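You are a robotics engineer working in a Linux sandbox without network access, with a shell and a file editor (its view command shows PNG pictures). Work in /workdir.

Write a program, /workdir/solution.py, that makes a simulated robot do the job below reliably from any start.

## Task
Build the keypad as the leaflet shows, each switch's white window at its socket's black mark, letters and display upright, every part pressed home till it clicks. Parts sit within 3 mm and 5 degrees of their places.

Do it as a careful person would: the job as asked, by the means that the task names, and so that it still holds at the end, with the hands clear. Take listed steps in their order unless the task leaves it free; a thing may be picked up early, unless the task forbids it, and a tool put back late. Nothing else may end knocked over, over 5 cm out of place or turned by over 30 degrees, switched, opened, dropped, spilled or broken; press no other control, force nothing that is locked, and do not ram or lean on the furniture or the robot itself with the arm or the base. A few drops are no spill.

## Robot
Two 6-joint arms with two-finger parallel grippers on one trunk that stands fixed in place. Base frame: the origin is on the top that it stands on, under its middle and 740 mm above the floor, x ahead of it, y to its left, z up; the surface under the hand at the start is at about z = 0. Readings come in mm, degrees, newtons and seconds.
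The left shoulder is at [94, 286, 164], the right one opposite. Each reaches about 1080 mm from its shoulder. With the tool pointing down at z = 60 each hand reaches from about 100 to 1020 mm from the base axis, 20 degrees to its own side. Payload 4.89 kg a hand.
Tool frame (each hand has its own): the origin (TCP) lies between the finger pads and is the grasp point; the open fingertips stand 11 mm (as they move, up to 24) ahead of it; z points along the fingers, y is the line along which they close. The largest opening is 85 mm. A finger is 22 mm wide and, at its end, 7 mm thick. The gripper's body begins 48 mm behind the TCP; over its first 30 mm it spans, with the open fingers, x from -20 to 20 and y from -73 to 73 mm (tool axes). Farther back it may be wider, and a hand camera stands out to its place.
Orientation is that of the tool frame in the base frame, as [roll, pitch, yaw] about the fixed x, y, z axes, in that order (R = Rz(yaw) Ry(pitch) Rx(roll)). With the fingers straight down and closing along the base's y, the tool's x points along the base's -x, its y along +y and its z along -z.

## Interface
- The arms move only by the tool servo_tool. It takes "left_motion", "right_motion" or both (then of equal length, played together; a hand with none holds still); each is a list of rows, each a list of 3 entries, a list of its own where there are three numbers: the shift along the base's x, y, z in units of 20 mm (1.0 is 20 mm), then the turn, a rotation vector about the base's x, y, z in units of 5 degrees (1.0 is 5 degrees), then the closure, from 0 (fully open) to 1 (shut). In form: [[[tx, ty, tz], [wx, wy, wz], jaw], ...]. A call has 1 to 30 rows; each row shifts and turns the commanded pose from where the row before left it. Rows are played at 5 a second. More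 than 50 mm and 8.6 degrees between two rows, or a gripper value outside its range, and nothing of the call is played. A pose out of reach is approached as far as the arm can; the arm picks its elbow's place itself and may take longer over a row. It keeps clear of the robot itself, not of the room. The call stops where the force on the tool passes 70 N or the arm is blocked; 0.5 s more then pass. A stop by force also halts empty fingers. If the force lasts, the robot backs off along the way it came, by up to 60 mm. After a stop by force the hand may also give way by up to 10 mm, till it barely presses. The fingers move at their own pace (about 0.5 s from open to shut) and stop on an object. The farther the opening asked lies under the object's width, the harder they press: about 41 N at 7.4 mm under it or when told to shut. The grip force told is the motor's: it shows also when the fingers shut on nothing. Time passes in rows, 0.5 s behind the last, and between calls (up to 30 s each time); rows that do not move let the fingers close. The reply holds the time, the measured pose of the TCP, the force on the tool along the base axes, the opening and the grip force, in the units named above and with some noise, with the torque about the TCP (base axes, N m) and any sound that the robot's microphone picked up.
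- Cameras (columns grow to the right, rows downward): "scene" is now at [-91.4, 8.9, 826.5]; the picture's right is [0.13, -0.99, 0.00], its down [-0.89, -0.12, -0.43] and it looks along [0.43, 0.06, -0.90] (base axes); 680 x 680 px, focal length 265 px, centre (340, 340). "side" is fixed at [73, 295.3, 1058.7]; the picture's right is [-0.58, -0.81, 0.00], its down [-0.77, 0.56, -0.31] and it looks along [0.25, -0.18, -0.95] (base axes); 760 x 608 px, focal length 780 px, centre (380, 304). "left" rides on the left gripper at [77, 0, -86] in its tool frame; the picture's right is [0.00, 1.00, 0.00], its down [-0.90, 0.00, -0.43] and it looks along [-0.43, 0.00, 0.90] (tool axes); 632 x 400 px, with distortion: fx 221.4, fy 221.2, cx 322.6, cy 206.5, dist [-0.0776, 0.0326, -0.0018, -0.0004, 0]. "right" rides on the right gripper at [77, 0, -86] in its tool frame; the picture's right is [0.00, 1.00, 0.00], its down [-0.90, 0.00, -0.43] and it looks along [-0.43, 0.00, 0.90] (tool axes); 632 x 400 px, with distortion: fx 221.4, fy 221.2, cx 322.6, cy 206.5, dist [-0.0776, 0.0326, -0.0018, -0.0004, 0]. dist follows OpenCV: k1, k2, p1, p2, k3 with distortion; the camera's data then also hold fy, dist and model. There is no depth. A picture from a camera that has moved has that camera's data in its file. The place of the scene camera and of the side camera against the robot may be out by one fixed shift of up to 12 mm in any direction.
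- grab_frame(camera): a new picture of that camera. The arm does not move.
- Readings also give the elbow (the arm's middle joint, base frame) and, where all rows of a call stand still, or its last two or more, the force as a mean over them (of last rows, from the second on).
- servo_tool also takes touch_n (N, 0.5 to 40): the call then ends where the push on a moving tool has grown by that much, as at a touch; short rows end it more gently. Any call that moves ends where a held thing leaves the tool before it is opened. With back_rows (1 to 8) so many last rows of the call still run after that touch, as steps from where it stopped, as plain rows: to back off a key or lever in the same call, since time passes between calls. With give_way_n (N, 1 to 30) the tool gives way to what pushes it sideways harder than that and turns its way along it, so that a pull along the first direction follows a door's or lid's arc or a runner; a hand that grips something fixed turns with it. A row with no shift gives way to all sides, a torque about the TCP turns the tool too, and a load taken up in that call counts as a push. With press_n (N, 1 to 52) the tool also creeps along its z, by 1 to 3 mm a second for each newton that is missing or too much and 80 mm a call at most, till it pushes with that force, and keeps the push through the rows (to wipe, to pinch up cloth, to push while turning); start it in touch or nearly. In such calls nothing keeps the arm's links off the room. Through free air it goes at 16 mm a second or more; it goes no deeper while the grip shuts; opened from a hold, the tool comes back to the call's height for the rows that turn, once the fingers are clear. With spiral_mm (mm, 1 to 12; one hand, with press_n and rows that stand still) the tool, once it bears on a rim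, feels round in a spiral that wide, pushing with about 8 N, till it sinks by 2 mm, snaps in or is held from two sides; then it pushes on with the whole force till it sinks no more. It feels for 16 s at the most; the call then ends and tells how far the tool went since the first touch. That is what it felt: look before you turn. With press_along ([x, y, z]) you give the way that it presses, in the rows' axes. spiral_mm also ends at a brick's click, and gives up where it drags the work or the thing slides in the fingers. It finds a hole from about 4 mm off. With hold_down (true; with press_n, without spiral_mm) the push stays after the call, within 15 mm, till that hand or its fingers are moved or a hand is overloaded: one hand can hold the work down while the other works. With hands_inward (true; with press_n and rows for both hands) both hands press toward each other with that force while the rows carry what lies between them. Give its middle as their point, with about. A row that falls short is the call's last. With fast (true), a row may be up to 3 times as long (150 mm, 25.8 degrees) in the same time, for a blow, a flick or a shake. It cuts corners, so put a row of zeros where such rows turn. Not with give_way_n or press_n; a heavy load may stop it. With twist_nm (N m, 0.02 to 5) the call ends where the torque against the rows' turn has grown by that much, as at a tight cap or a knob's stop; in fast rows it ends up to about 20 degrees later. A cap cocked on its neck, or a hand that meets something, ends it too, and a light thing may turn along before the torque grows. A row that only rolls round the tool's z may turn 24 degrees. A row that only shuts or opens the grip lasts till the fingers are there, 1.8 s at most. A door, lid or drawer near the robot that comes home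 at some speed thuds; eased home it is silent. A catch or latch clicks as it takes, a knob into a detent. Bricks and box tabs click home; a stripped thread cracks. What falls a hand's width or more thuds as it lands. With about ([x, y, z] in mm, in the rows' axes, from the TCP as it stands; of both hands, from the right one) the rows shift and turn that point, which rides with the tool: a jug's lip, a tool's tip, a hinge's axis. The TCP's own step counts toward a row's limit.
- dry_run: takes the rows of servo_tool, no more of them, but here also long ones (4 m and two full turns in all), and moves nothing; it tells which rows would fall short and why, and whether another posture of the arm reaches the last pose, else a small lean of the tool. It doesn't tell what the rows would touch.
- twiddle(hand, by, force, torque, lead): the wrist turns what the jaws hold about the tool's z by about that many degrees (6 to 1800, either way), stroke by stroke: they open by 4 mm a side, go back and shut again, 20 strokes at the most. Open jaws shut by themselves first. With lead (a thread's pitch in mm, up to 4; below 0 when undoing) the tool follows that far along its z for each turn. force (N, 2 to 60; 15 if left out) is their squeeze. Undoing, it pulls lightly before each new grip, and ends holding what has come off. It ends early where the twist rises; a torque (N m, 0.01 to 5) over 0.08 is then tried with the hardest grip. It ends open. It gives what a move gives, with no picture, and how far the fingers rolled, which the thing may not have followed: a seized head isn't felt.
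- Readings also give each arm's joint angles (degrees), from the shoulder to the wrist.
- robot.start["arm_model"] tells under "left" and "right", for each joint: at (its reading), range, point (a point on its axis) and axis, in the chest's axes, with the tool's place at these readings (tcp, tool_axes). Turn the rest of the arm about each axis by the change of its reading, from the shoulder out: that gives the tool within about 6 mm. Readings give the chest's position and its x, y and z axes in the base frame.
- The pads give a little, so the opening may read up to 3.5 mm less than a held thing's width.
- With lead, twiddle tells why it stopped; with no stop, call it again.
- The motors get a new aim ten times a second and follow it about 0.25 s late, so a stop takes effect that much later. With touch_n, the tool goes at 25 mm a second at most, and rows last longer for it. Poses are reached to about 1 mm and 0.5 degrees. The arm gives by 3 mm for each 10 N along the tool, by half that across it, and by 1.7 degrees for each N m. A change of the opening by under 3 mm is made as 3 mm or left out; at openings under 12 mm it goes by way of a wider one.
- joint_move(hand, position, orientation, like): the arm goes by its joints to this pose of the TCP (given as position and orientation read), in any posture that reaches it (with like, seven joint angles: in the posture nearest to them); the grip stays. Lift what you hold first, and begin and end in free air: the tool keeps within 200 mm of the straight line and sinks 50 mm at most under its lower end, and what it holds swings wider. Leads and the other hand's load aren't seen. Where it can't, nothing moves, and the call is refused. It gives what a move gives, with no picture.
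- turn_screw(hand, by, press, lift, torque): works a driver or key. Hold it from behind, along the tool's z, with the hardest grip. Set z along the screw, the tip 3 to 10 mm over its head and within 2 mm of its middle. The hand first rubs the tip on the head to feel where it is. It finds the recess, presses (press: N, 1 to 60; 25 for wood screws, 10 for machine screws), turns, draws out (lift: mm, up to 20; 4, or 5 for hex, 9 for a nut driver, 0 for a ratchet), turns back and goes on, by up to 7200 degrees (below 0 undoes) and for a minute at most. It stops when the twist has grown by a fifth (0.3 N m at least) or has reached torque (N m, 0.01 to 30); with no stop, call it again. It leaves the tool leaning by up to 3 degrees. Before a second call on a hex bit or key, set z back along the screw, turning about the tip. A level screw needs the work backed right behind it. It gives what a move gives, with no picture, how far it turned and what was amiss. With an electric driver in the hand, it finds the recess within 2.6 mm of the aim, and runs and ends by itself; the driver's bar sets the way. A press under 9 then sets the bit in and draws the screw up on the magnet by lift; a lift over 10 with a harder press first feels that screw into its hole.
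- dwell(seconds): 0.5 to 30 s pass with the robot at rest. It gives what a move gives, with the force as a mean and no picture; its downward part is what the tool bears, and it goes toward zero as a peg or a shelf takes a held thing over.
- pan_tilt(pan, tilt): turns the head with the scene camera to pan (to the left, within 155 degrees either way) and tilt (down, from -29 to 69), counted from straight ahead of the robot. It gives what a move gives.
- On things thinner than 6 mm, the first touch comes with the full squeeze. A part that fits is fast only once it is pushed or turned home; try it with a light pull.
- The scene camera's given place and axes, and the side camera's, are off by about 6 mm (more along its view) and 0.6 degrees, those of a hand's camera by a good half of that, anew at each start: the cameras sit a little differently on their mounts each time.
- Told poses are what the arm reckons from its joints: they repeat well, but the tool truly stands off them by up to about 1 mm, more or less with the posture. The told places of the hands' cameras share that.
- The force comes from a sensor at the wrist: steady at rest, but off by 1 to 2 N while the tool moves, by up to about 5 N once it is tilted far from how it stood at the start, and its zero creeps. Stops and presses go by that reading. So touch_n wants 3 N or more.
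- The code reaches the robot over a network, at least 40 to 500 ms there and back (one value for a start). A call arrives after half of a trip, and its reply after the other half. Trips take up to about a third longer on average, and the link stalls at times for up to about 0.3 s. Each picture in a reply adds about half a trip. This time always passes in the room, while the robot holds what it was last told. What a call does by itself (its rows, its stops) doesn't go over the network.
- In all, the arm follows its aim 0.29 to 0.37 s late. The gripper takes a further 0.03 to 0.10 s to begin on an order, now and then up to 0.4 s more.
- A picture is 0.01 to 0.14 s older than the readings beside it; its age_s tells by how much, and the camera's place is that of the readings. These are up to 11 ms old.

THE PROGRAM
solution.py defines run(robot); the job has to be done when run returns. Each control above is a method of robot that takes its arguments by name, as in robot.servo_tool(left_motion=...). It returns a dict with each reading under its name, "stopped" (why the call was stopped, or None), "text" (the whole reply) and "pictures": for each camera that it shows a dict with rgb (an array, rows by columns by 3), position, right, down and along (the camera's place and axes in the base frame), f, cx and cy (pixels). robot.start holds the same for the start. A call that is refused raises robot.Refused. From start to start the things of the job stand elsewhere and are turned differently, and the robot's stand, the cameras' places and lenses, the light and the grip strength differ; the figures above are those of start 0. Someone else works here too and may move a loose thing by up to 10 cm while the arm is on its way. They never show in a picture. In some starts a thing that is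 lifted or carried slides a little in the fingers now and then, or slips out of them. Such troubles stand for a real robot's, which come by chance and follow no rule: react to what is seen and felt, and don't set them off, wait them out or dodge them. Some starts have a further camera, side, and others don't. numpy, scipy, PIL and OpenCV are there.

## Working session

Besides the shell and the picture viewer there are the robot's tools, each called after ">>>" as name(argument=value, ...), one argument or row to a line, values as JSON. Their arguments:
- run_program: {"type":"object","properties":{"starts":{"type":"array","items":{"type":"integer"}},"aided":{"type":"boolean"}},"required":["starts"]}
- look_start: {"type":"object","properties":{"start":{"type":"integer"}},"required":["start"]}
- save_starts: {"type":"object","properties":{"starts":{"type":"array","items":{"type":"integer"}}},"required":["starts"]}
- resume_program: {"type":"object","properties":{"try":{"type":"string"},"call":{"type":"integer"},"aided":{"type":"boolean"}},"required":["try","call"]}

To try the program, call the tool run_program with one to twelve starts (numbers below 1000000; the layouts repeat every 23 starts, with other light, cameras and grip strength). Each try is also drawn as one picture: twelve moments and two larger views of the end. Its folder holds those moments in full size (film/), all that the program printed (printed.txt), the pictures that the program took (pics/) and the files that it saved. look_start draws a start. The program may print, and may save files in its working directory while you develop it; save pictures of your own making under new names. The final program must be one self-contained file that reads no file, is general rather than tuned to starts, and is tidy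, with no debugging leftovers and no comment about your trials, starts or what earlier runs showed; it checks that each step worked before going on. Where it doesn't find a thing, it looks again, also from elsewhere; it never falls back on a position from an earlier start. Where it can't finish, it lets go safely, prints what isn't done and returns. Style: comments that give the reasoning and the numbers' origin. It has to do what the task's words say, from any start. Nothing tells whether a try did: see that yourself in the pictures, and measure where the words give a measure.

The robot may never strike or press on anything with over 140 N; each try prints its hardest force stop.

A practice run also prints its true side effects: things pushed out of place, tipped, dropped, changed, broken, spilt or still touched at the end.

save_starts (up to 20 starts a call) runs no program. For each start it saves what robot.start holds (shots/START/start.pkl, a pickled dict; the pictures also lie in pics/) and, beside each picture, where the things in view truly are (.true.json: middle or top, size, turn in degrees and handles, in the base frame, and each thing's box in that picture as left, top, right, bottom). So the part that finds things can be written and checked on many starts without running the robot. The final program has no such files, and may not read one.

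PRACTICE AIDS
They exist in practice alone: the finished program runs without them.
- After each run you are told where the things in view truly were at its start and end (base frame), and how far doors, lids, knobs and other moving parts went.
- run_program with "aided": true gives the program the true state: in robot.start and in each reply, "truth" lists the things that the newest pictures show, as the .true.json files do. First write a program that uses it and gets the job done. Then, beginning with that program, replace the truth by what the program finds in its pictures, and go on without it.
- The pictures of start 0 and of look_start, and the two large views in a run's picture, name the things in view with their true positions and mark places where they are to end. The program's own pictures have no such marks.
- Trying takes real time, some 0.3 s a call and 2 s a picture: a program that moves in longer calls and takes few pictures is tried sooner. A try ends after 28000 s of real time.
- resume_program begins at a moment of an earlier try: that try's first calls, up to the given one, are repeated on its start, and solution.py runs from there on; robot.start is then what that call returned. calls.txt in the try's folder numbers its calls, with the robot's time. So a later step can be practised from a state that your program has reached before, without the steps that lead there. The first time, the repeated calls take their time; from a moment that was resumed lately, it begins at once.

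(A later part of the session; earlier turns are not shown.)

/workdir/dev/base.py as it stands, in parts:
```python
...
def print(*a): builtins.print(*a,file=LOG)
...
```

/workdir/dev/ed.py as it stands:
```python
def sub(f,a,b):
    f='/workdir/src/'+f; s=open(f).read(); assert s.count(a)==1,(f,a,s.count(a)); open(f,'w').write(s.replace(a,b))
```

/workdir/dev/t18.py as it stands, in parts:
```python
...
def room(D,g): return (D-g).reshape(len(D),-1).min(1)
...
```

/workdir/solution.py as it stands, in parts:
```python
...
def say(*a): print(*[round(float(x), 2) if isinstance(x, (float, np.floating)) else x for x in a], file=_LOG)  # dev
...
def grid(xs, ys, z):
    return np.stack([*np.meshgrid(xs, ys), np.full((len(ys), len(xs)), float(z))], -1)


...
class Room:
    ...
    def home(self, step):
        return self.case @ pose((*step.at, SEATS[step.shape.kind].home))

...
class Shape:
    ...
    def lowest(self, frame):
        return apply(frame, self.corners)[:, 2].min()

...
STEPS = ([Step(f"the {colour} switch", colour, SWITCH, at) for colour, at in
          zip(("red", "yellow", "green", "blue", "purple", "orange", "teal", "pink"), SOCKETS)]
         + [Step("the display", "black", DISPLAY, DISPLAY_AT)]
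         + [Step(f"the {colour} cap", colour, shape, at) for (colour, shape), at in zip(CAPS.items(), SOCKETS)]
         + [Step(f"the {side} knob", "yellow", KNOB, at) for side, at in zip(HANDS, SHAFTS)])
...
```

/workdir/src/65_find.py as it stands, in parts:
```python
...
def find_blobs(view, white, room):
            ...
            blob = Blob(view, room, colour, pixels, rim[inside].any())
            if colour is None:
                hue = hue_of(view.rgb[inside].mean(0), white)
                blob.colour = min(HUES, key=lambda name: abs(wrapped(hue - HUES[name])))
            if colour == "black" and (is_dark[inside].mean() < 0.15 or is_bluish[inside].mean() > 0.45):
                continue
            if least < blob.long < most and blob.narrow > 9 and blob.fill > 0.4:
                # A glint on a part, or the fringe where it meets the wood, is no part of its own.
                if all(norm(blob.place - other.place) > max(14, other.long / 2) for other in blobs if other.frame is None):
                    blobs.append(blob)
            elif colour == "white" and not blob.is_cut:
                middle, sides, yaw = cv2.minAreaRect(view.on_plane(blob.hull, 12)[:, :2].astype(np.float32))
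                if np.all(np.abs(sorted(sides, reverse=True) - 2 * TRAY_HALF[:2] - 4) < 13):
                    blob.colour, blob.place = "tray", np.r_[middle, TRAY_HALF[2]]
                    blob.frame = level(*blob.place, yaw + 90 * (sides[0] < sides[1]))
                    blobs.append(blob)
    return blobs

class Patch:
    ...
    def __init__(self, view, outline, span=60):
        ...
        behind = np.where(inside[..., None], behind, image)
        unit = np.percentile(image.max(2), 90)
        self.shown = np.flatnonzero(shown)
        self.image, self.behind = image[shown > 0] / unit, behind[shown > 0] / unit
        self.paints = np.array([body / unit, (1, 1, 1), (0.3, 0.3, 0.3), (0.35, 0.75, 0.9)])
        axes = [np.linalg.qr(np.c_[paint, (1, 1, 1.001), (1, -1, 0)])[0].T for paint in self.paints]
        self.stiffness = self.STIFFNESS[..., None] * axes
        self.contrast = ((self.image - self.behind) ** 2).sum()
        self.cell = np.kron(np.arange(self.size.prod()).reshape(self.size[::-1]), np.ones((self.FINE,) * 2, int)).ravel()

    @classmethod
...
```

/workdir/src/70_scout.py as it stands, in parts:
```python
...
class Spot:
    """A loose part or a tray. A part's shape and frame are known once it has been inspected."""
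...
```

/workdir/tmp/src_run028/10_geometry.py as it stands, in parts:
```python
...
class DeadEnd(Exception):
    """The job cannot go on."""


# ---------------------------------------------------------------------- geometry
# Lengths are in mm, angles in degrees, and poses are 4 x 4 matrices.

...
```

```bash
cd /workdir; cat src/70_scout.py
```

```text
# ------------------------------------------------------------ keeping track of the bench

BLOB_SIZES = {"switch": 15.5, "cap": 18.0, "knob": 23.0, "display": 32.0}      # as the hand cameras show them


class Spot:
    """A loose part or a tray. A part's shape and frame are known once it has been inspected."""

    def __init__(self, colour, place, shape=None):
        self.votes, self.place, self.size = Counter({colour: 1e-9}), np.array(place), 0.0
        self.shape, self.frame = shape, None
        self.misses = 0
        self.failed = []        # tool poses from which it could not be taken

    @property
    def colour(self):
        return self.votes.most_common(1)[0][0]

    def is_part_of(self, step):
        return self.shape is step.shape and (step.shape is KNOB or self.colour == step.colour)

    def may_be(self, step, doubting):
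        """doubting: what it was once taken for may have been wrong."""
        has_colour = self.votes[step.colour] > 0.15 * self.votes.total()
        return self.is_part_of(step) or has_colour and (doubting or not self.shape)

    def add(self, blob):
        """Near pictures count far more than distant ones."""
        weight = blob.range ** -3
        self.votes[blob.colour] += weight
        share = weight / self.votes.total()
        self.misses = 0
        self.size += share * (np.sqrt(blob.narrow * blob.long) - self.size)
        if blob.frame is not None:
            self.frame, self.place = blob.frame, blob.place
        elif self.frame is None:
            self.place += share * (blob.place - self.place)

    def box(self):
        if self.colour == "tray":
            return Box(self.frame, TRAY_HALF + [3, 3, -2], gap=0.5)     # fingertips may come down on its top
        if self.frame is not None:
            return Box(self.frame @ pose(self.shape.middle), self.shape.half, gap=2)
        return Box(pose(self.place + UP), (0, 0, 2), 0.68 * max(self.size, 16))


class Scout:
    """Finds things with the cameras, and notes in the room what each picture shows."""

    def __init__(self, hands):
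        self.hands, self.room = hands, hands.room
        self.white = {}
        self.last_seen = None       # where to begin looking for a part that has gone

    def clear_the_view(self):
        """Takes both arms out of the head's view, before anything is known about the bench."""
        hands = self.hands
        for hand in HANDS:      # at 390 mm the fingers pass over the leaflet, wherever it stands
            hands.shift(hand, UP * max(0, 390 - hands.tool(hand)[2, 3]), step=35)
        for hand in HANDS:      # drawn in before swinging back, so as to miss the wall
            hands.go(hand, np.array([-50, 330, 390, 0, 90, 0]))
            hands.park(hand)

    def look_round(self):
        """Finds the big things, calibrates each hand's camera and surveys the bench."""
        hands, room = self.hands, self.room
        for hand in HANDS:
            hands.park(hand)
        self.look_from_head()
        views = []
        for hand in HANDS:
            side = -MIRROR[hand][1]
            self.find_case(hand)
            self.calibrate(hand)
            views += itertools.islice(self.sweep(room.case[:3, 3] + [0, 200 * side, 0], 330, hand), 6)
            views.append(hands.look(apply(room.leaflet, (-60, side * SHEET_WIDTH / 3, 0)), 300, 5, 10, hands=[hand]))
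        leaflet, contrast = match_leaflet([view for view in views if view], room.leaflet[:3, 3], 60,
                                          yaw_of(room.leaflet) + np.arange(-6, 7), 3)
        say("leaflet", change(room.leaflet, leaflet), contrast)  # dev
        if contrast > 0.17:     # a true match gives 0.2 to 0.3
            room.leaflet, room.doubt = leaflet, 4.0

    def look_from_head(self):
        for pan, tilt in ((0, 62), (20, 58), (-20, 58), (0, 69)):
            self.hands.call("pan_tilt", pan=pan, tilt=tilt)
            view = self.hands.picture("scene")
            if self.room.leaflet is None:
                leaflet, contrast = match_leaflet([view], (520, 0), 400, range(-45, 46, 3), 8)
                if contrast < 0.12:
                    continue
                self.room.bench, self.room.leaflet = find_bench(view), leaflet
            case, match = match_case(view, (300, 0), 400, range(0, 360, 5), 3, self.room.tall_boxes())
            say("head", self.room.bench.ravel(), self.room.leaflet[:2, 3], case[:2, 3], yaw_of(case), match)  # dev
            if match > 0.4:
                self.room.case = case
                return
        raise DeadEnd("the case and the leaflet were not both found")

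    # -- the case

    def measure_case(self, view, least):
        """Corrects the case's pose from its edges in a picture, if at least that share of them is where it should be."""
        room = self.room
        case, share, _ = fit_edges([view], room.case_edges(view.eye), room.case, (4, 4, 2.5, 2), (5, 5, 1, 3),
                                   room.tall_boxes() + room.fittings())
        say("   case", *change(room.case, case)[0], change(room.case, case)[1][2], "share", share)  # dev
        if share > least:
            room.case = case
        return share > least

    def find_case(self, hand):
        """Finds the case with a hand's camera, though it may have been pushed a hand's width and turned."""
        room, eyes = self.room, []
        for distance, reach in ((240, 50), (330, 130), (330, 130), (400, 250)):
            view = self.hands.look(room.case[:3, 3], distance, 10, 10, eyes, [hand])
            if view is None:
                continue
            eyes.append(view.eye)
            rough, match = match_case(view, room.case[:3, 3], reach, range(0, 360, 5), 3, room.tall_boxes())
            say("  find case", match)  # dev
            if match > 0.4:
                before = room.case
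                room.case = match_case(view, rough[:3, 3], 8, yaw_of(rough) + np.arange(-4, 4.1), 1.5)[0]
                if self.measure_case(view, 0.6):
                    room.case[2, 3] = PLATE_Z
                    return
                room.case = before
        raise Setback("the case is not where it was")

    def calibrate(self, hand):
        """Finds how the hand's camera really sits, and how it shows white, from six views of the case."""
        room, views = self.room, []
        for x, distance, lean in ((-50, 160, -15), (50, 160, -15), (0, 150, 0), (-50, 150, 25), (50, 150, 0),
                                  (0, 170, -25), (0, 200, -15), (0, 200, 15)):
            view = self.hands.look(apply(room.case, (x, 0, 0)), distance, lean, 10, [v.eye for v in views], [hand])
            seen, match = match_case(view, room.case[:3, 3], 14, [yaw_of(room.case)], 1) if view else (None, 0)
            if match > 0.4:
                view.frame = moved(view.frame, room.case[:3, 3] - seen[:3, 3])
                views.append(view)
            if len(views) == 6:
                break
        if len(views) < 4:
            raise Setback(f"the {hand} camera had too few views of the case")
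        case, share, mount = fit_edges(views, room.case_edges(), room.case, (6, 4, 4, 2.5, 2), (5, 5, 0.1, 3),
                                       room.tall_boxes(), remount=True)
        say(hand, "calibrated", case[:3, 3], yaw_of(case), share, *change(np.eye(4), mount))  # dev
        # Unless the case was moved meanwhile, nearly all edges agree and no picture is off by much over 1 mm.
        if share < 0.87 or max(norm(view.eye - (view.told @ mount)[:3, 3]) for view in views) > 2:
            raise Setback(f"the {hand} camera's views of the case disagree")
        room.case, self.hands.mount[hand] = case, mount
        plate = apply(case, grid(np.arange(-110, 111, 10), [-36, 0], 0))
        self.white[hand] = np.median(np.concatenate(
            [tint(view.sample(view.rgb, plate)).reshape(-1, 2)[view.sees(plate.reshape(-1, 3))] for view in views]), 0)

    # -- loose things

    def note(self, view):
        """Brings the spots up to date with a picture; gives each spot's blob in it."""
        def may_hide(blob, spot):       # parts that touch make one blob; a whole one of its own colour is its double
            return norm(blob.place - spot.place) < 16 and (blob.is_cut or blob.colour != spot.colour)

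        room, seen = self.room, {}
        blobs = find_blobs(view, self.white[view.hand], room)
        for blob in (blob for blob in blobs if not blob.is_cut):
            is_tray = blob.colour == "tray"
            known = [(norm(spot.place - blob.place), k) for k, spot in enumerate(room.spots)
                     if (spot.colour == "tray") == is_tray and spot not in seen]
            distance, k = min(known, default=(np.inf, 0))
            if distance > (30 if is_tray else 12 + 0.015 * blob.range):
                room.spots.append(Spot(blob.colour, blob.place))
                k = -1
            room.spots[k].add(blob)
            seen[room.spots[k]] = blob
        for spot in [spot for spot in room.spots if spot not in seen]:
            outline = (apply(spot.frame, block(-90, 90, -34, 34, 0)) if spot.colour == "tray"
                       else spot.place + square(24, 0))
            if (norm(spot.place - view.eye) < 400 and room.shows(view, outline).all()
                    and not room.case_box().hides(view.eye, outline).any()
                    and not any(may_hide(blob, spot) for blob in blobs)):
                spot.misses += 1
                if spot.misses >= (5 if spot.colour == "tray" else 2):
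                    say("   gone", spot.colour, spot.place)  # dev
                    room.spots.remove(spot)
        return seen

    def sweep(self, middle, radius, hand=None):
        """Looks over the bench, round middle first, and gives each picture as it is taken."""
        room = self.room
        places = grid(np.arange(room.bench[0, 0] + 15, room.bench[1, 0], 30), np.arange(-780, 781, 30), 9).reshape(-1, 3)
        places = places[norm(places - middle, axis=1) < 1.5 * radius]
        solid = room.tall_boxes() + [Box(pose(SHOULDER * m), (0, 0, 200), 70) for m in MIRROR.values()]
        places = places[np.min([box.distance(places) for box in solid], axis=0) > 5]
        places[room.case_box().distance(places) < 0, 2] += PLATE_Z
        eyes = []
        while len(places):
            apart = norm(places[:, None] - places, axis=-1)
            worth = (apart < 140) @ np.exp(-(norm(places - middle, axis=1) / radius) ** 2)
            side = -MIRROR[hand or self.hands.active][1]
            best = np.argmax(worth * np.where(side * places[:, 1] > -60, 1, 0.01 if hand else 0.4))
            view = self.hands.look(places[best], 280, 15, 15, eyes[-1:], hand and [hand])
            unseen = apart[best] > (20 if view else 70)
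            if view:
                eyes.append(view.eye)
                self.note(view)
                shown = np.all([room.shows(view, places + corner) for corner in square(24, 0)], axis=0)
                shown &= ~room.case_box().hides(view.eye, places)
                unseen &= ~shown | (norm(places - view.eye, axis=1) > 430)
                yield view
            places = places[unseen]

    def strays(self):
        """Places on and beside the case where something unknown stands, the likeliest first.

        A white or a black part does not stand out there by its colour. But what is flat looks the
        same from all sides, and what stands up does not.
        """
        room = self.room
        places = apply(room.case, grid(np.arange(-165, 166.0), np.arange(-86, 87.0), 0.2))      # 1 mm cells
        outside = room.case_box().distance(places) - 0.2
        places[outside > 0.5] -= PLATE_Z * UP
        views = []
        for x in np.repeat((-70, 70), 4):
            if view := self.hands.look(apply(room.case, (x, 0, 0)), 190, 0, 5, [seen.eye for seen in views[-3:]]):
                self.note(view)
                views.append(view)
        # The display's frame is left in, as the display may be lying across it.
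        known = room.fittings()[1:] + [spot.box() for spot in room.spots]
        known = room.tall_boxes() + [Box(box.frame, box.half + 2, box.radius) for box in known]
        photos = []
        for view in views:
            shown = view.sees(places.reshape(-1, 3), known) & (norm(places - view.eye, axis=-1) < 260).ravel()
            shown[(outside > 0.5).ravel()] &= ~room.case_box(wider=2).hides(view.eye, places[outside > 0.5])
            photo = view.sample(np.log(cv2.GaussianBlur(view.pale(), (0, 0), 0.8) + 20), places)
            photos.append((photo, shown.reshape(photo.shape)))
        total, count = np.zeros((2, *outside.shape))
        for (one, one_shown), (other, other_shown) in itertools.combinations(photos, 2):
            for floor in (outside < 0.5, outside > 0.5):        # glare and shadows change slowly on each
                both = np.float32(one_shown & other_shown & floor)
                slow = cv2.blur((one - other) * both, (21, 21)) / (cv2.blur(both, (21, 21)) + 1e-6)
                total, count = total + both * np.minimum(np.abs(one - other - slow), 0.2), count + both
        differences = cv2.GaussianBlur(total / np.maximum(count, 2), (0, 0), 6)
        self.debug = total / np.maximum(count, 2), differences, places  # dev
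        found = []
        while differences.max() > 0.02 and len(found) < 4:
            place = places.reshape(-1, 3)[differences.argmax()]
            say("  stray", place, differences.max() * 100)  # dev
            differences[norm((places - place)[..., :2], axis=-1) < 24] = 0
            found.append(place)
        return found

    def inspect(self, spot, limit, bounds=None):
        """Looks at a spot closely from two sides or more, until it is clear what lies there and how.

        limit is the share of the pictures that may stay unexplained. bounds are points round a part
        that makes no blob of its own, so that its outline has to be drawn.
        """
        room, sightings, eyes = self.room, [], []
        spot.shape = spot.frame = None
        # Seen from the side, a tipped switch may hide all its white marks; hence the view from above.
        for distance, lean in ((115, -30), (115, -30), (150, 0), (115, -30), (115, -30), (115, -30)):
            view = self.hands.look(spot.place, distance, lean, 8, eyes)
            if view is None:
                continue
            eyes.append(view.eye)
            view.screens = room.screens_at(spot.place)
            if bounds is not None:
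                sightings.append((view, hull_of(view.project(bounds))))
            elif blob := self.note(view).get(spot):
                sightings.append((view, blob.hull))
            elif spot not in room.spots:
                return False
            if len(sightings) < 2 or sightings[-1][0] is not view:
                continue
            floors = room.floors_at(spot.place)
            shape, frame, unexplained, lead = recognise(sightings, spot.colour, spot.place, floors)
            if bounds is not None:      # drawn anew round that answer, the outlines fit better
                say("  first", spot.colour, shape.kind, frame[:3, 3], "yaw", yaw_of(frame), "tilt", tilt_of(frame), "un", unexplained)  # dev
                redrawn = [(seen, hull_of(seen.project(apply(frame, shape.corners)))) for seen, _ in sightings]
                shape, frame, unexplained, lead = recognise(redrawn, spot.colour, spot.place, floors)
            say("  seen", spot.colour, shape.kind, frame[:3, 3], "yaw", yaw_of(frame), "tilt", tilt_of(frame), "un", unexplained, "lead", lead, "size", spot.size)  # dev
            if unexplained > limit:     # it may have been moved between the pictures
                del sightings[0]
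                continue
            spot.shape, spot.frame = shape, grounded(shape, frame, floors)
            spot.place = apply(spot.frame, shape.middle)
            room.spots = [other for other in room.spots       # no other part can be that near
                          if other is spot or other.colour == "tray" or norm((other.place - spot.place)[:2]) > 13]
            if lead > 0.25 or len(sightings) > 3:
                break
        return spot.shape is not None

    def candidates(self, step):
        """The arguments for inspect() wherever a step's part may be, the likeliest first.

        A part by itself leaves under 0.14 unexplained; among others it leaves more.
        """
        room, shape, looks = self.room, step.shape, Counter()

        def known_spots(patience):
            """patience is how often a spot may have been looked at in vain, and still be worth a look."""
            while likely := [spot for spot in room.spots if looks[spot] <= patience and spot.may_be(step, patience)]:
                spot = min(likely, key=lambda s: (not s.is_part_of(step), abs(s.size - BLOB_SIZES[shape.kind])))
                yield spot, 0.22 + 0.1 * patience
                looks[spot] += 1
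                if self.last_seen is None and spot not in room.spots:
                    self.last_seen = spot.place

        unpressed = moved(room.home(step), SEATS[shape.kind].rest * UP)
        if self.last_seen is not None and norm((self.last_seen - unpressed[:3, 3])[:2]) < 40:
            own_place = Spot(step.colour, apply(unpressed, shape.middle))
            view = self.hands.look(own_place.place, 115, -30, 8)
            if view and shows_colour(view, self.white[view.hand], step, unpressed):
                yield own_place, 0.4, apply(unpressed, shape.corners)
            say("  not at home", shows_colour.share)  # dev
        yield from known_spots(0)
        for radius, patience in ((100, 0), (450, 0), (700, 1)):
            for _ in self.sweep(room.case[:3, 3] if self.last_seen is None else self.last_seen, radius):
                yield from known_spots(patience)
            yield from known_spots(patience + 1)
            for place in self.strays() if step.colour in ("white", "black") else ():
                drum = [circle(0.8 * BLOB_SIZES[shape.kind] + 8, z) for z in (0, 2 * shape.middle[2])]
                yield Spot(step.colour, place + shape.middle), 0.4, place + np.concatenate(drum)

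    def find(self, step):
        """The spot of the part for a step, freshly inspected."""
        for spot, *how in self.candidates(step):
            if self.inspect(spot, *how) and spot.is_part_of(step):
                self.room.spots += [spot] * (spot not in self.room.spots)
                return spot
        raise DeadEnd(f"{step.name} was not found")
```

```bash
cd /workdir; cat src/90_job.py; cat dev/wrap.py
```

```text
# ------------------------------------------------------------------------- the job

TOUCH = 5.0             # N; the wrist's reading is off by up to 2 N while it moves
HELD_PUSH = 30.0        # N; from about there on a part slides up between the pads
HARDEST_PUSH = 52.0     # N; push fits take up to 45 N, and the robot stops itself at 70
GIVE = 0.4              # mm that the arm yields for each newton of a push


class Job:
    """Builds the keypad a part at a time; a step that fails is undone and begun anew."""

    def __init__(self, robot):
        self.room = Room()
        self.hands = Hands(robot, self.room)
        self.scout, self.planner = Scout(self.hands), Planner(self.hands)
        self.shape = self.hold = None       # of the part in the hand
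        self.doubted = []                   # steps whose cap has been taken off again to be looked at

    def build(self):
        self.scout.clear_the_view()
        for _ in range(4):
            try:
                self.scout.look_round()
                break
            except Setback as setback:
                print(f"looking round: {setback}")
                say("SETBACK0", setback)  # dev
        else:
            raise DeadEnd("the bench could not be surveyed")
        for step in STEPS:
            self.fit(step)
            self.room.fitted.append(step)

    def fit(self, step):
        """Fits a part. Only a snap that was heard, and then the part seen in its place, count."""
        hands, scout = self.hands, self.scout
        hands.snapped, scout.last_seen, self.room.margin, presses = False, None, LEAFLET_MARGIN, 0
        for _ in range(16):
            try:
                say("==", step.name, "t", hands.reply["time_s"])  # dev
                spot = scout.find(step)
                if self.is_in_place(spot, step) and (hands.snapped or presses < 2):
                    say("  AT HOME", hands.snapped)  # dev
                    self.room.spots.remove(spot)
                    if hands.snapped:
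                        return
                else:
                    rest = self.pick(spot, step)
                    if rest is not None:
                        self.set_down(step.colour, rest)
                        continue
                    presses = 0
                    self.insert(step)
                if not hands.snapped:
                    presses += 1
                    self.press_with_tips(step)
                view = hands.picture(hands.active)
                if not shows_colour(view, scout.white[view.hand], step, self.room.home(step)):
                    say("  after", shows_colour.share)  # dev
                    raise Setback("it is not to be seen in its place")
                say("  after", shows_colour.share)  # dev
                return
            except Setback as setback:
                print(f"{step.name}: {setback}")
                say("SETBACK", setback)  # dev
                self.recover(step)
        raise DeadEnd(f"{step.name} could not be fitted")

    def is_in_place(self, spot, step):
        shift, turn = change(self.room.home(step), spot.frame)
        return norm(shift) < 3.5 and tilt_of(spot.frame) < 8 and (step.shape.round or norm(turn) < 10)

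    def recover(self, step):
        """Gets the hand up and empty again."""
        hands, hand = self.hands, self.hands.active
        self.scout.last_seen = apply(hands.tool(hand), (0, 0, fingertip(0))) * [1, 1, 0]
        for _ in range(3):
            try:
                if not self.is_holding():
                    self.forget_part()
                elif hands.snapped:         # it is fast, and would take the case along
                    self.let_go()
                hands.shift(hand, UP * max(0, 85 - hands.tool(hand)[2, 3]), step=8)
                if self.is_holding():
                    frame = hands.tool(hand) @ self.hold
                    frame[:3, 3] -= apply(frame, self.shape.middle)
                    self.set_down(step.colour, moved(frame, -self.shape.lowest(frame) * UP))
                self.forget_part()
                return hands.grip(hand, AJAR)
            except Setback as setback:
                print(f"{step.name}: {setback}")
                say("SETBACK2", setback)  # dev
        raise DeadEnd(f"{step.name} could not be set down")

    # -- taking and setting down

    def is_holding(self):
        return self.hold is not None and self.hands.width(self.hands.active) > 8

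    def forget_part(self):
        self.shape = self.hold = self.hands.load[self.hands.active] = None

    def check_grip(self):
        if not self.is_holding():
            raise Setback("it slipped out of the fingers")

    def go_to_gate(self, hand, tools):
        """Goes to the gate of the first of the poses that the arm can get to; gives its number."""
        for number, tool in enumerate(itertools.islice(tools, 6)):
            if legs := self.hands.plan(hand, gate(tool), beyond=[tool]):
                self.hands.follow(hand, legs)
                return number
        raise Setback("the arm has no way there")

    def pick(self, spot, step):
        """Takes up a part in the best way that the arm agrees to.

        Gives the pose to set it down in, or None if it can be fitted as it is held.
        """
        hands, shape = self.hands, spot.shape
        for grasp in itertools.islice(self.planner.grasps(spot, step), 10):
            hand, tool = grasp.hand, spot.frame @ inv(grasp.hold)
            hands.use(hand)
            spot.failed.append(tool)
            if legs := hands.plan(hand, gate(tool), beyond=[tool]):
                break
        else:
            self.room.margin = max(self.room.margin - 6, -4.0)
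            raise Setback("the fingers have no room round it")
        say("  grasp", hand, posture_of(hand, tool).round(), "width", grasp.width, "rest", None if grasp.rest is None else tilt_of(grasp.rest))  # dev
        hands.follow(hand, legs)
        hands.grip(hand, grasp.width + 2 * FINGER_PLAY)

        # A last look from the gate: it may have been moved, and the arm errs differently in each posture.
        view = hands.picture(hand)
        self.scout.note(view)
        view.screens = self.room.screens_at(spot.place)
        frame, unexplained = track([view], shape, spot.frame, (1.5, 1.5, 0, 0, 0, 0 if shape.round else 3))
        say("  pre", *change(spot.frame, frame), "un", unexplained)  # dev
        _DBG.append((view.index, shape, frame))  # dev
        if shape.letter in EVEN_LETTERS: say("  upright", uprightness(view, shape.letter, frame))  # dev
        tool = frame @ inv(grasp.hold)
        if unexplained > 0.3 or norm(change(spot.frame, frame)[0]) > 3.5:
            raise Setback("it is no longer where it was")
        if shape.letter in EVEN_LETTERS and grasp.rest is None and uprightness(view, shape.letter, frame) < -0.5:
            raise Setback("its letter now seems to stand the other way")
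        if self.planner.room_for(hand, [tool], hands.width(hand), self.room.boxes(but=spot))[0] < -1.5:
            raise Setback("something is in the fingers' way")
        hands.settle(hand, moved(tool, 18 * UP), 0.4)
        if shape is SWITCH and grasp.rest is None and tilt_of(frame) < 8:
            error = self.feel_floor(tool) * UP
            frame, tool = moved(frame, error), moved(tool, error)
            hands.settle(hand, tool, 0.2)
        else:
            self.lower_to(tool)
        say("  at", *change(tool, hands.tool(hand)), hands.force(hand))  # dev
        hands.grip(hand, grasp.width - 2)       # met gently first, then with the whole grip
        hands.grip(hand, 0)
        say("  width", hands.width(hand), hands.reply[hand + "_grip_force"], hands.force(hand))  # dev
        # A good grip reads up to 1.4 mm under the part's width, one on its chamfer less. That is let pass
        # the second time, as the pads may give by 3.5 mm. A part that is only set down may have turned.
        narrowest = 9 if grasp.rest is not None else grasp.width - (1.6 if len(spot.failed) < 2 else 4.5)
        if not narrowest < hands.width(hand) < grasp.width + 1.5:
            hands.grip(hand, grasp.width + 2 * FINGER_PLAY)
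            raise Setback("the fingers did not close on it squarely")
        # The pads have centred and squared it; along the fingers it is where it was.
        hold = grasp.hold.copy()
        hold[[0, 2], 3] = (inv(hands.tool(hand)) @ frame)[[0, 2], 3]
        self.shape, self.hold, hands.load[hand], hands.snapped = shape, hold, apply(hold, shape.middle), False
        if spot in self.room.spots:
            self.room.spots.remove(spot)
        hands.shift(hand, 8 * UP, step=3, still=0)
        hands.slide(hand, gate(tool), step=10)
        self.check_grip()
        return grasp.rest

    def lower_to(self, tool, beyond=0.0):
        """Lowers the open fingers round a part, and slowly on by beyond mm till they touch something."""
        hands, hand = self.hands, self.hands.active
        path = line(hands.tool(hand), tool, 3, 6) + line(tool, moved(tool, -beyond * UP), 1.2, 6)
        if not hands.play(hand, path, touch_n=TOUCH) and hands.tool(hand)[2, 3] > tool[2, 3] + 2.2:
            raise Setback("a finger met something")

    def feel_floor(self, tool):
        """How much higher a standing switch is than the arm reckons, from a touch on what is beside it.

        That is level with its foot, or with its flange if it hangs in a tray, or nearly so in a socket.
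        """
        hands, hand, seat = self.hands, self.hands.active, SEATS["switch"]
        self.lower_to(tool, seat.grip + 3)
        tips = hands.tool(hand)[2, 3] - fingertip(hands.width(hand))
        over_foot = tips - (tool[2, 3] - fingertip(2 * SWITCH.half[1]) - seat.grip)
        say("  floor", over_foot)  # dev
        sunk = -seat.home - seat.rest * (tips > PLATE_Z - 4)
        error = min(over_foot, over_foot - sunk, key=abs)
        return error if abs(error) < 1.8 else 0.0

    def let_go(self):
        """Opens the fingers a little and draws them up."""
        hands, hand = self.hands, self.hands.active
        hands.grip(hand, hands.width(hand) + 2 * FINGER_PLAY)
        self.forget_part()
        hands.shift(hand, 40 * UP, step=8)
        hands.asked[hand] = AJAR

    def set_down(self, colour, rest):
        """Puts the part on a free piece of the bench, in the pose rest but for place and yaw."""
        hands, hand, shape = self.hands, self.hands.active, self.shape
        for _ in range(3):
            rests = self.planner.resting_poses(hand, shape, self.hold, rest, hands.tool(hand)[:3, 3])[::3]
            frame = rests[self.go_to_gate(hand, (r @ inv(self.hold) for r in rests))]
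            self.check_grip()
            view = hands.picture(hand)
            self.scout.note(view)
            if min(box.distance(frame[:3, 3]) for box in self.room.boxes()) > 25:
                break
        else:
            raise Setback("there is no free place for it")
        tool = frame @ inv(self.hold)
        hands.settle(hand, moved(tool, 8 * UP), 1)
        hands.slide(hand, moved(tool, -5 * UP), step=1, touch_n=TOUCH - 1.5)
        say("  down", *change(tool, hands.tool(hand)), hands.force(hand), hands.reply["stopped"])  # dev
        self.room.spots.append(Spot(colour, apply(frame, shape.middle), shape))
        self.scout.last_seen = frame[:3, 3]
        self.let_go()

    # -- fitting

    def come_over(self, hand, tools, width):
        """Goes to the gate of the best of some tool poses in the case's frame, and measures the case from there.

        Gives that pose in the base frame.
        """
        for least in (0.8, 0.5, 0.5):       # once the case has been found anew, fewer edges will do
            within_reach = self.planner.on_case(hand, tools, width)
            tool = within_reach[self.go_to_gate(hand, (self.room.case @ tool for tool in within_reach))]
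            view = self.hands.picture(hand)
            if self.scout.measure_case(view, least):
                return self.room.case @ tool
            self.scout.find_case(hand)
        raise Setback("the case cannot be made out")

    def press(self, most):
        """Pushes straight down in steps of 5 N till there is a snap, something slides, or the force is most.

        The arm yields sideways as it pushes, which would drag the case, so that is steered against.
        Ends with the push taken off, and tells whether something slid.
        """
        hands, hand = self.hands, self.hands.active
        unloaded, start = hands.force(hand), hands.tool(hand)[:3, 3]
        asked, force, slid = np.zeros(3), np.zeros(3), False
        while force[2] < most and not hands.snapped and not slid and asked[2] > -GIVE * most - 6:
            height, shift = hands.tool(hand)[2, 3], np.r_[0.15 * force[:2], -2.0]
            if not hands.shift(hand, shift):
                return True
            asked += shift
            # Under 10 N a part is only finding its way down a chamfer.
            slid = force[2] > 10 and height - hands.tool(hand)[2, 3] > 0.65
            force = hands.force(hand) - unloaded
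            say("    push", hands.tool(hand)[:3, 3] - start, force, hands.width(hand), hands.snapped)  # dev
        hands.shift(hand, hands.tool(hand)[:3, 3] - start - asked)
        return slid

    def feel_down(self, goal, rim):
        """Lowers the hand toward goal from over a rim till it touches; gives its height over goal."""
        hands, hand = self.hands, self.hands.active
        if hands.tool(hand)[2, 3] < goal[2, 3] + rim + 5:
            hands.shift(hand, (goal[2, 3] + rim + 7 - hands.tool(hand)[2, 3]) * UP, step=4)
        hands.settle(hand, moved(goal, (rim + 2.5) * UP))
        hands.slide(hand, moved(goal, -4 * UP), step=1, touch_n=TOUCH)
        say("  touch", *change(goal, hands.tool(hand)), hands.force(hand))  # dev
        return hands.tool(hand)[2, 3] - goal[2, 3]

    def find_seat(self, seat, aim):
        """Gets the held part down into its place, trying the likeliest spot that no miss has ruled out.

        Vision errs by about 0.5 mm along the fingers' width and 0.3 mm across; the place takes a
        part that comes within some 0.8 mm. Heights err by up to 1.5 mm, and by more if the part has
        slid, so where a height leaves doubt the rim itself is felt, with a miss on purpose.
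        """
        hands, hand = self.hands, self.hands.active
        offsets = grid(np.arange(-5, 5.1, 0.2), np.arange(-3, 3.1, 0.2), 0)
        chances = (1 + ((offsets[..., :2] / [1.2, 0.7]) ** 2).sum(-1)) ** -2
        axes, depth, rim = level(0, 0, 0, yaw_of(aim)), seat.rim - seat.rest, None
        for _ in range(12):
            offset = offsets.reshape(-1, 3)[cv2.blur(chances, (7, 7)).argmax()]
            height = self.feel_down(moved(aim, apply(axes, offset)), rim or seat.rim)
            reached = apply(inv(axes), change(aim, hands.tool(hand))[0])
            if rim and rim - depth / 2 < height < rim - 0.5:        # on the chamfer: a nudge may see it down
                self.press(7)
                height = hands.tool(hand)[2, 3] - aim[2, 3]
            say("  tried", offset[:2], reached[:2], "h", height)  # dev
            self.check_grip()
            if hands.snapped or height < (rim - depth / 2 if rim else seat.rim - max(depth / 2, 1.5)):
                return
            if rim is None:
                rim = self.feel_down(moved(aim, apply(axes, (0, 3.5, 0))), max(height, seat.rim))
                say("  rim", rim)  # dev
                if height < rim - 0.5:
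                    continue
            chances *= 1 - 0.9 * np.exp(-(((offsets - reached)[..., :2] / 0.8) ** 4).sum(-1))
        raise Setback("it does not go into its place")

    def insert(self, step):
        """Puts the held part in its place, presses it as hard as the grip allows, and lets go."""
        hands, hand = self.hands, self.hands.active
        aim = self.come_over(hand, fitting_tools(step, self.hold), hands.width(hand))
        self.check_grip()
        self.find_seat(SEATS[step.shape.kind], aim)
        slid = not hands.snapped and self.press(HELD_PUSH)
        say("  RESULT", hands.snapped, slid)  # dev
        if slid and not hands.snapped and step.shape.letter and step not in self.doubted:
            self.doubted.append(step)       # a cap that is the wrong way round sinks without a snap
            raise Setback("it did not click, and may be upside down")
        self.let_go()

    def press_with_tips(self, step):
        """Presses a part home with the shut fingers' tips, which unlike the pads cannot slide on it."""
        hands, seat = self.hands, SEATS[step.shape.kind]
        for lean, hand in itertools.product((0, 10, -10), (hands.active, OTHER[hands.active])):
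            if self.planner.on_case(hand, tools := pressing_tools(step, lean), 0):
                break
        hands.use(hand)
        goal = self.come_over(hand, tools, 0)
        hands.grip(hand, 0)
        if -2 < self.feel_down(goal, seat.rim) < seat.rest + 2.5 and self.press(HARDEST_PUSH):
            self.press(HARDEST_PUSH)        # the first push may only have taken it off a ledge
        hands.slide(hand, gate(goal), step=8)
        hands.grip(hand, AJAR)
        say("  RESULT2", hands.snapped)  # dev
        if not hands.snapped:
            raise Setback("it did not click")

    def withdraw(self):
        """Leaves the hands empty and clear of the bench, whatever went before."""
        hands, hand = self.hands, self.hands.active
        if self.is_holding():
            hands.shift(hand, -hands.tool(hand)[2, 3] * UP, step=4, touch_n=TOUCH)
            self.let_go()
        if hand:
            hands.park(hand)


def run(robot):
    job = Job(robot)
    for stage in (job.build, job.withdraw):
        try:
            stage()
        except (Setback, DeadEnd) as trouble:
            print(f"Stopped: {trouble}.")
            say("STOPPED", trouble)  # dev
    left = [step.name for step in STEPS[len(job.room.fitted):]]
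    print(f"Not fitted: {', '.join(left)}." if left else "The keypad is built; every part clicked home.")


# ---- dev wrapper: keeps every view for offline work
np.set_printoptions(precision=1, suppress=True, linewidth=200)
_VIEWS = []
_picture = Hands.picture
def _keep(self, camera):
    v = _picture(self, camera)
    d = dict(v.__dict__); d['blockers'] = [b.__dict__ for b in v.blockers]
    d.pop('screens', 0); d['rgb'] = cv2.imencode('.png', v.rgb)[1]; d['truth'] = getattr(self.robot, '_truth', None); d['width'] = self.width(v.hand or 'left')
    d['case'] = self.room.case; d['fitted'] = len(self.room.fitted)
    v.index = len(_VIEWS); _VIEWS.append(d); say('  pic', v.index, camera, 'call', self.robot.calls)
    return v
Hands.picture = _keep
_init = Job.__init__
def _note_job(self, robot): _init(self, robot); _KEEP['job'] = self
Job.__init__ = _note_job
class _Spy:
    def __init__(s, r): s._r = r; s.start = r.start; s.Refused = r.Refused; s._truth = None; s.calls = 0
    def __getattr__(s, n):
        f = getattr(s._r, n)
        def g(**k):
            s.calls += 1; r = f(**k)
            if n == 'grab_frame': s._truth = r.get('truth')
            h = [l for l in r['text'].split('\n') if l.startswith('heard') or 'left the' in l or 'slid' in l]
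            if h: say('      !', s.calls, h)
            return r
        return g
_run = run; _T0 = _time.time(); _KEEP = {}
def run(robot):
    try: _run(_Spy(robot))
    except Exception:
        import traceback; say('CRASH', traceback.format_exc()); raise
    finally:
        j = _KEEP.pop('job'); names = {id(s): n for n, s in dict(CAPS, switch=SWITCH, display=DISPLAY, knob=KNOB).items()}
        _pickle.dump(dict(views=_VIEWS, mount=j.hands.mount, case=j.room.case, leaflet=j.room.leaflet, bench=j.room.bench, white=j.scout.white,
                          dbg=[(i, names[id(s)], f) for i, s, f in _DBG]), open('views.pkl', 'wb')); say('real', _time.time() - _T0, 'cpu', _time.process_time())
```

```bash
cd /workdir/dev; cat t20.py; timeout 200 python t20.py 029 | grep -i -E "black|display" | head -120
```

```text
"""each stray recognition of a run against the truth"""
from lib import *
import re,os
def truth_of(r,i,colour,place):
    T=[t for t in r.d['views'][i]['truth'] or [] if ('display' in t['name'])==(colour=='black') and ('display' in t['name'] or 'keycap' in t['name'])]
    return min(T,key=lambda t:norm(np.array(t['centre'])-place),default=None)
def cases(prefix):
    for d in sorted(glob.glob(f'/workdir/runs/{prefix}*')):
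        r=Run(os.path.basename(d)); pics=[]; last=None; n=0
        L=open(d+'/log.txt').read().split('\n')
        for k,l in enumerate(L):
            s=l.strip()
            if s.startswith('pic'): pics.append(int(s.split()[1]))
            if s.startswith('TESTDROP'): n+=1
            if s.startswith('seen') and L[k-1].strip().startswith('first'):
                yield r,d[-3:],n,list(pics),s,L[k+1].strip()
if __name__=='__main__':
    prev=None
    for r,name,n,pics,s,nxt in cases(sys.argv[1]):
        if nxt.startswith('pic'): continue
        w=s.split(); colour=w[1]; p=np.array(re.search(r'\[(.*?)\]',s)[1].split(),float); g=lambda k:float(w[w.index(k)+1])
        t=truth_of(r,pics[-1],colour,p); v=r.d['views'][pics[-1]]
        head=f"\n{name}.{n} {colour} true {apply(inv(v['case']),t['centre']).round() if t else None} {t and t.get('yaw')}:"
        if head!=prev: print(head,end=' ')
        prev=head
        print(f"[{pics[-1]} d{norm((p-t['centre'])[:2]) if t else -1:.0f} z{p[2]:.0f} y{g('yaw'):.0f} t{g('tilt'):.0f} u{g('un'):.2f} {nxt.replace('SETBACK ','')[:5] if 'grasp' in nxt else '-'}]",end='')
139.2 black true [66. 30.  6.] 45.0: [99 d7 z15 y53 t13 u0.08 -][118 d1 z22 y45 t2 u0.04 grasp]
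140.1 black true [ 6. 23.  9.] -153.0: [108 d2 z21 y-162 t108 u0.29 -][128 d12 z26 y-99 t91 u0.30 -][144 d11 z25 y-142 t89 u0.30 grasp][164 d8 z23 y-171 t34 u0.18 grasp][183 d7 z29 y-85 t175 u0.15 -][199 d12 z25 y-142 t89 u0.32 grasp][217 d12 z25 y-116 t90 u0.30 -][233 d7 z22 y4 t178 u0.16 -][259 d15 z27 y141 t168 u0.27 -][297 d21 z8 y152 t89 u0.32 -][347 d10 z20 y-28 t96 u0.36 -][403 d17 z29 y139 t164 u0.26 grasp][450 d16 z30 y121 t153 u0.30 grasp]
140.2 black true [-35.  30.   8.] 47.0: [495 d0 z24 y47 t4 u0.18 grasp]
141.1 black true [ 92. -64.  -7.] -87.0: [114 d160 z20 y106 t153 u0.65 grasp][132 d19 z-2 y-125 t80 u0.27 -][152 d13 z6 y-80 t70 u0.18 -][183 d43 z7 y-120 t138 u0.21 grasp][213 d25 z25 y119 t81 u0.14 grasp][237 d3 z12 y-87 t38 u0.11 grasp]
141.2 black true [ 16. -40.  10.] -49.0: [253 d10 z28 y174 t87 u0.24 grasp][270 d6 z20 y112 t91 u0.22 -]
141.2 black true [ 16. -40.  10.] -46.0: [296 d32 z-3 y116 t79 u0.17 -][323 d33 z6 y-134 t154 u0.10 -]
141.2 black true [ 16. -41.  10.] -42.0: [350 d36 z-3 y42 t73 u0.10 -]
141.2 black true [ 15. -38.  10.] -51.0: [380 d18 z24 y-169 t91 u0.39 -]
141.2 black true [ 14. -39.  10.] -42.0: [410 d33 z-6 y-29 t75 u0.06 -]
141.2 black true [ 15. -36.   9.] -56.0: [441 d9 z22 y95 t44 u0.29 -][473 d27 z5 y172 t96 u0.15 -]
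142.1 black true [-74. -62.  -3.] -103.0: [102 d20 z5 y-86 t87 u0.16 grasp][117 d37 z-9 y158 t154 u0.04 -][131 d38 z-10 y158 t151 u0.04 -][147 d109 z19 y101 t164 u0.18 -][178 d24 z9 y-172 t21 u0.28 -][230 d131 z22 y8 t5 u0.40 grasp][276 d17 z7 y21 t95 u0.10 grasp][320 d142 z38 y-88 t164 u0.35 grasp][361 d131 z3 y-74 t89 u0.39 -][415 d134 z32 y-73 t168 u0.30 grasp][455 d37 z-9 y-22 t152 u0.04 -]
142.1 black true [-75. -62.  -3.] -179.0: [495 d19 z14 y174 t135 u0.19 grasp]
142.1 black true [-75. -62.  -3.] -102.0: [536 d131 z6 y99 t90 u0.36 -][591 d126 z23 y-85 t175 u0.26 -][643 d231 z18 y27 t101 u0.24 grasp]
143.1 black true [39. 28.  6.] -45.0: [84 d24 z17 y-12 t106 u0.22 -][110 d11 z22 y-164 t84 u0.27 -][140 d1 z23 y-47 t3 u0.17 grasp]
143.2 black true [76. 17. 10.] 91.0: [165 d8 z38 y-87 t157 u0.10 grasp][193 d12 z22 y-58 t91 u0.09 -][232 d6 z32 y91 t92 u0.04 grasp]
144.2 black true [-8.  1.  8.] -134.0: [93 d13 z23 y-85 t93 u0.31 -][120 d19 z15 y-172 t91 u0.31 -][149 d14 z16 y17 t72 u0.32 -][193 d3 z25 y25 t98 u0.35 -][238 d12 z21 y45 t78 u0.37 -][283 d1 z24 y40 t9 u0.21 grasp]
145.1 black true [ 52. -68. -12.] -163.0: [105 d6 z10 y-163 t90 u0.03 grasp]
145.2 black true [-57.  14.   6.] -3.0: [124 d2 z23 y-3 t0 u0.16 grasp]
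146.1 black true [107.  30.  11.] 45.0: [101 d7 z28 y-39 t151 u0.24 -][119 d5 z23 y132 t148 u0.34 -][137 d4 z29 y46 t41 u0.07 grasp]
```

```bash
cd /workdir/dev; cp -r ../src ../tmp/src_run029; cat ed.py; python - <<'EOF'
from ed import sub
sub('70_scout.py', '''            if unexplained > limit:     # it may have been moved between the pictures
''', '''            if unexplained > limit or shape.lowest(frame) < -5:     # it may have been moved between the pictures
''')
sub('70_scout.py', '''                yield Spot(step.colour, place + shape.middle), 0.4, place + np.concatenate(drum)
''', '''                limit = 0.4 if step.colour == "white" else 0.22     # on the plate, white gives little contrast
                yield Spot(step.colour, place + shape.middle), limit, place + np.concatenate(drum)
''')
sub('10_geometry.py', '''    """The job cannot go on."""
''', '''    """The job cannot go on."""


SETBACKS = (Setback, ValueError, cv2.error)     # the last two come from a fit to a picture that shows too little
''')
sub('90_job.py', '''            except Setback as setback:
                print(f"looking round''', '''            except SETBACKS as setback:
                print(f"looking round''')
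sub('90_job.py', '''            except Setback as setback:
                print(f"{step.name}: {setback}")
                say("SETBACK", setback)''', '''            except SETBACKS as setback:
                print(f"{step.name}: {setback}")
                say("SETBACK", setback)''')
sub('90_job.py', '''            except Setback as setback:
                print(f"{step.name}: {setback}")
                say("SETBACK2", setback)''', '''            except SETBACKS as setback:
                print(f"{step.name}: {setback}")
                say("SETBACK2", setback)''')
sub('90_job.py', '''        except (Setback, DeadEnd) as trouble:
''', '''        except Exception as trouble:        # whatever ends the building, the hands are still withdrawn
''')
EOF
cat > header.txt <<'EOF'
"""Builds the keypad of the leaflet: eight switches, the display, eight lettered caps and two knobs.

The head's camera finds the bench, the leaflet and the case. Each hand's camera is then calibrated on
the case's edges and surveys the bench for coloured patches. For each step of the leaflet (STEPS):

1. The part is looked at closely from two sides or more. Drawings of the kit's shapes are fitted to
   those pictures, which tells what it is, how it lies, and where its window or its letter points.
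2. It is taken in a hold that lets it be fitted the right way round. A part that has tipped over or
   lies in a tight corner is first set down upright on a free piece of the bench.
3. The case is measured anew from just above, and the part is felt into its place and pressed home.
4. The step counts only when its snap has been heard and the part is seen in its place. If anything
   is amiss, the hand is emptied, the part is looked for again, and the step is begun anew.
"""

EOF
cat > final.py <<'EOF'
"""builds the final solution.py and checks it"""
import glob,ast,re,collections,sys
text=open('/workdir/dev/header.txt').read()
for f in sorted(glob.glob('/workdir/src/*.py')):
    if '05_dev' in f: continue
    text+=''.join(l for l in open(f) if not l.rstrip().endswith('# dev'))
text=text.rstrip()+'\n'
tree=ast.parse(text)
open('/workdir/solution.py','w').write(text)
L=text.split('\n'); print(len(L),'lines')
for i,l in enumerate(L,1):
    if len(l)>120 or l!=l.rstrip(): print('long/space',i,len(l),l.strip()[:60])
    if re.search(r'\b(say|_DBG|debug|dev|truth|pickle|open\()',l): print('dev?',i,l)
loads=collections.Counter(); stores=collections.Counter(); attr_l=collections.Counter(); attr_s=collections.Counter()
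for n in ast.walk(tree):
    if isinstance(n,ast.Name): (loads if isinstance(n.ctx,ast.Load) else stores)[n.id]+=1
    elif isinstance(n,ast.Attribute): (attr_l if isinstance(n.ctx,ast.Load) else attr_s)[n.attr]+=1
    elif isinstance(n,(ast.FunctionDef,ast.ClassDef)): stores[n.name]+=1
    elif isinstance(n,ast.alias): stores[(n.asname or n.name)]+=1
print('unused names',[k for k in stores if not loads[k] and not attr_l[k] and k not in('_','run','__init__')])
print('unused attrs',[k for k in attr_s if not attr_l[k]])
import builtins
args={a.arg for n in ast.walk(tree) if isinstance(n,ast.arguments) for a in n.args+n.kwonlyargs+[x for x in(n.vararg,n.kwarg) if x]}|{n.name for n in ast.walk(tree) if isinstance(n,ast.ExceptHandler)}
print('undefined',[k for k in loads if not stores[k] and k not in args and not hasattr(builtins,k)])
for fn in ast.walk(tree):
    if isinstance(fn,ast.FunctionDef):
        ld={n.id for n in ast.walk(fn) if isinstance(n,ast.Name) and isinstance(n.ctx,ast.Load)}
        st={n.id for n in ast.walk(fn) if isinstance(n,ast.Name) and not isinstance(n.ctx,ast.Load)}|{a.arg for a in fn.args.args}
        u=st-ld-{'_','self','cls'}
        if u: print('unused local',fn.name,u)
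EOF
python final.py
```

```text
def sub(f,a,b):
    f='/workdir/src/'+f; s=open(f).read(); assert s.count(a)==1,(f,a,s.count(a)); open(f,'w').write(s.replace(a,b))
2130 lines
dev? 32     """A step did not work and may be tried again; the text says what was found."""
dev? 760         its axis. Both are fitted to all pictures so far; the first rows of gaps say that both are
long/space 1083 123 if all(norm(blob.place - other.place) > max(14, other.long /
long/space 1133 121 self.cell = np.kron(np.arange(self.size.prod()).reshape(self
dev? 1229     """How well a cap's top matches its letter standing as the frame says, give or take 1.5 mm; 1 at best."""
dev? 1237     """About 1 if the letter on a cap stands as the frame says, and -1 if it stands on its head.
long/space 1428 121 """Corrects the case's pose from its edges in a picture, if 
long/space 1511 121 places = grid(np.arange(room.bench[0, 0] + 15, room.bench[1,
unused names []
unused attrs []
undefined []
```

```bash
cd /workdir/dev; python - <<'EOF'
from ed import sub
sub('65_find.py', '''                if all(norm(blob.place - other.place) > max(14, other.long / 2) for other in blobs if other.frame is None):
''', '''                parts = [other for other in blobs if other.colour != "tray"]
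                if all(norm(blob.place - other.place) > max(14, other.long / 2) for other in parts):
''')
sub('65_find.py', '''        self.cell = np.kron(np.arange(self.size.prod()).reshape(self.size[::-1]), np.ones((self.FINE,) * 2, int)).ravel()
''', '''        numbers = np.arange(self.size.prod()).reshape(self.size[::-1])
        self.cell = np.kron(numbers, np.ones((self.FINE,) * 2, int)).ravel()        # each fine pixel's own pixel
''')
sub('70_scout.py', '''"""Corrects the case's pose from its edges in a picture, if at least that share of them is where it should be."""''',
 '''"""Corrects the case's pose from its edges in a picture, if at least that share of them agree."""''')
sub('70_scout.py', '''        places = grid(np.arange(room.bench[0, 0] + 15, room.bench[1, 0], 30), np.arange(-780, 781, 30), 9).reshape(-1, 3)
        places = places[norm(places - middle, axis=1) < 1.5 * radius]
''', '''        places = grid(np.arange(room.bench[0, 0] + 15, room.bench[1, 0], 30), np.arange(-780, 781, 30), 9)
        places = places[norm(places - middle, axis=-1) < 1.5 * radius]
''')
EOF
python final.py; cd /workdir; python -c "
import importlib.util as u
s=u.spec_from_file_location('m','solution.py'); m=u.module_from_spec(s); s.loader.exec_module(m); print(len(m.STEPS), m.SETBACKS)"; grep -n "#" solution.py | grep -i -E "run |start |trial|earlier|seen in|showed|tried|layout" | head -20
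```

```text
2132 lines
dev? 32     """A step did not work and may be tried again; the text says what was found."""
dev? 760         its axis. Both are fitted to all pictures so far; the first rows of gaps say that both are
dev? 1231     """How well a cap's top matches its letter standing as the frame says, give or take 1.5 mm; 1 at best."""
dev? 1239     """About 1 if the letter on a cap stands as the frame says, and -1 if it stands on its head.
unused names []
unused attrs []
undefined []
19 (<class 'm.Setback'>, <class 'ValueError'>, <class 'cv2.error'>)
251:SELF_GAPS = (13, 22, 23, 23)    # what dry_run wants between a hand and its own foot, base, shoulder and upper arm
```

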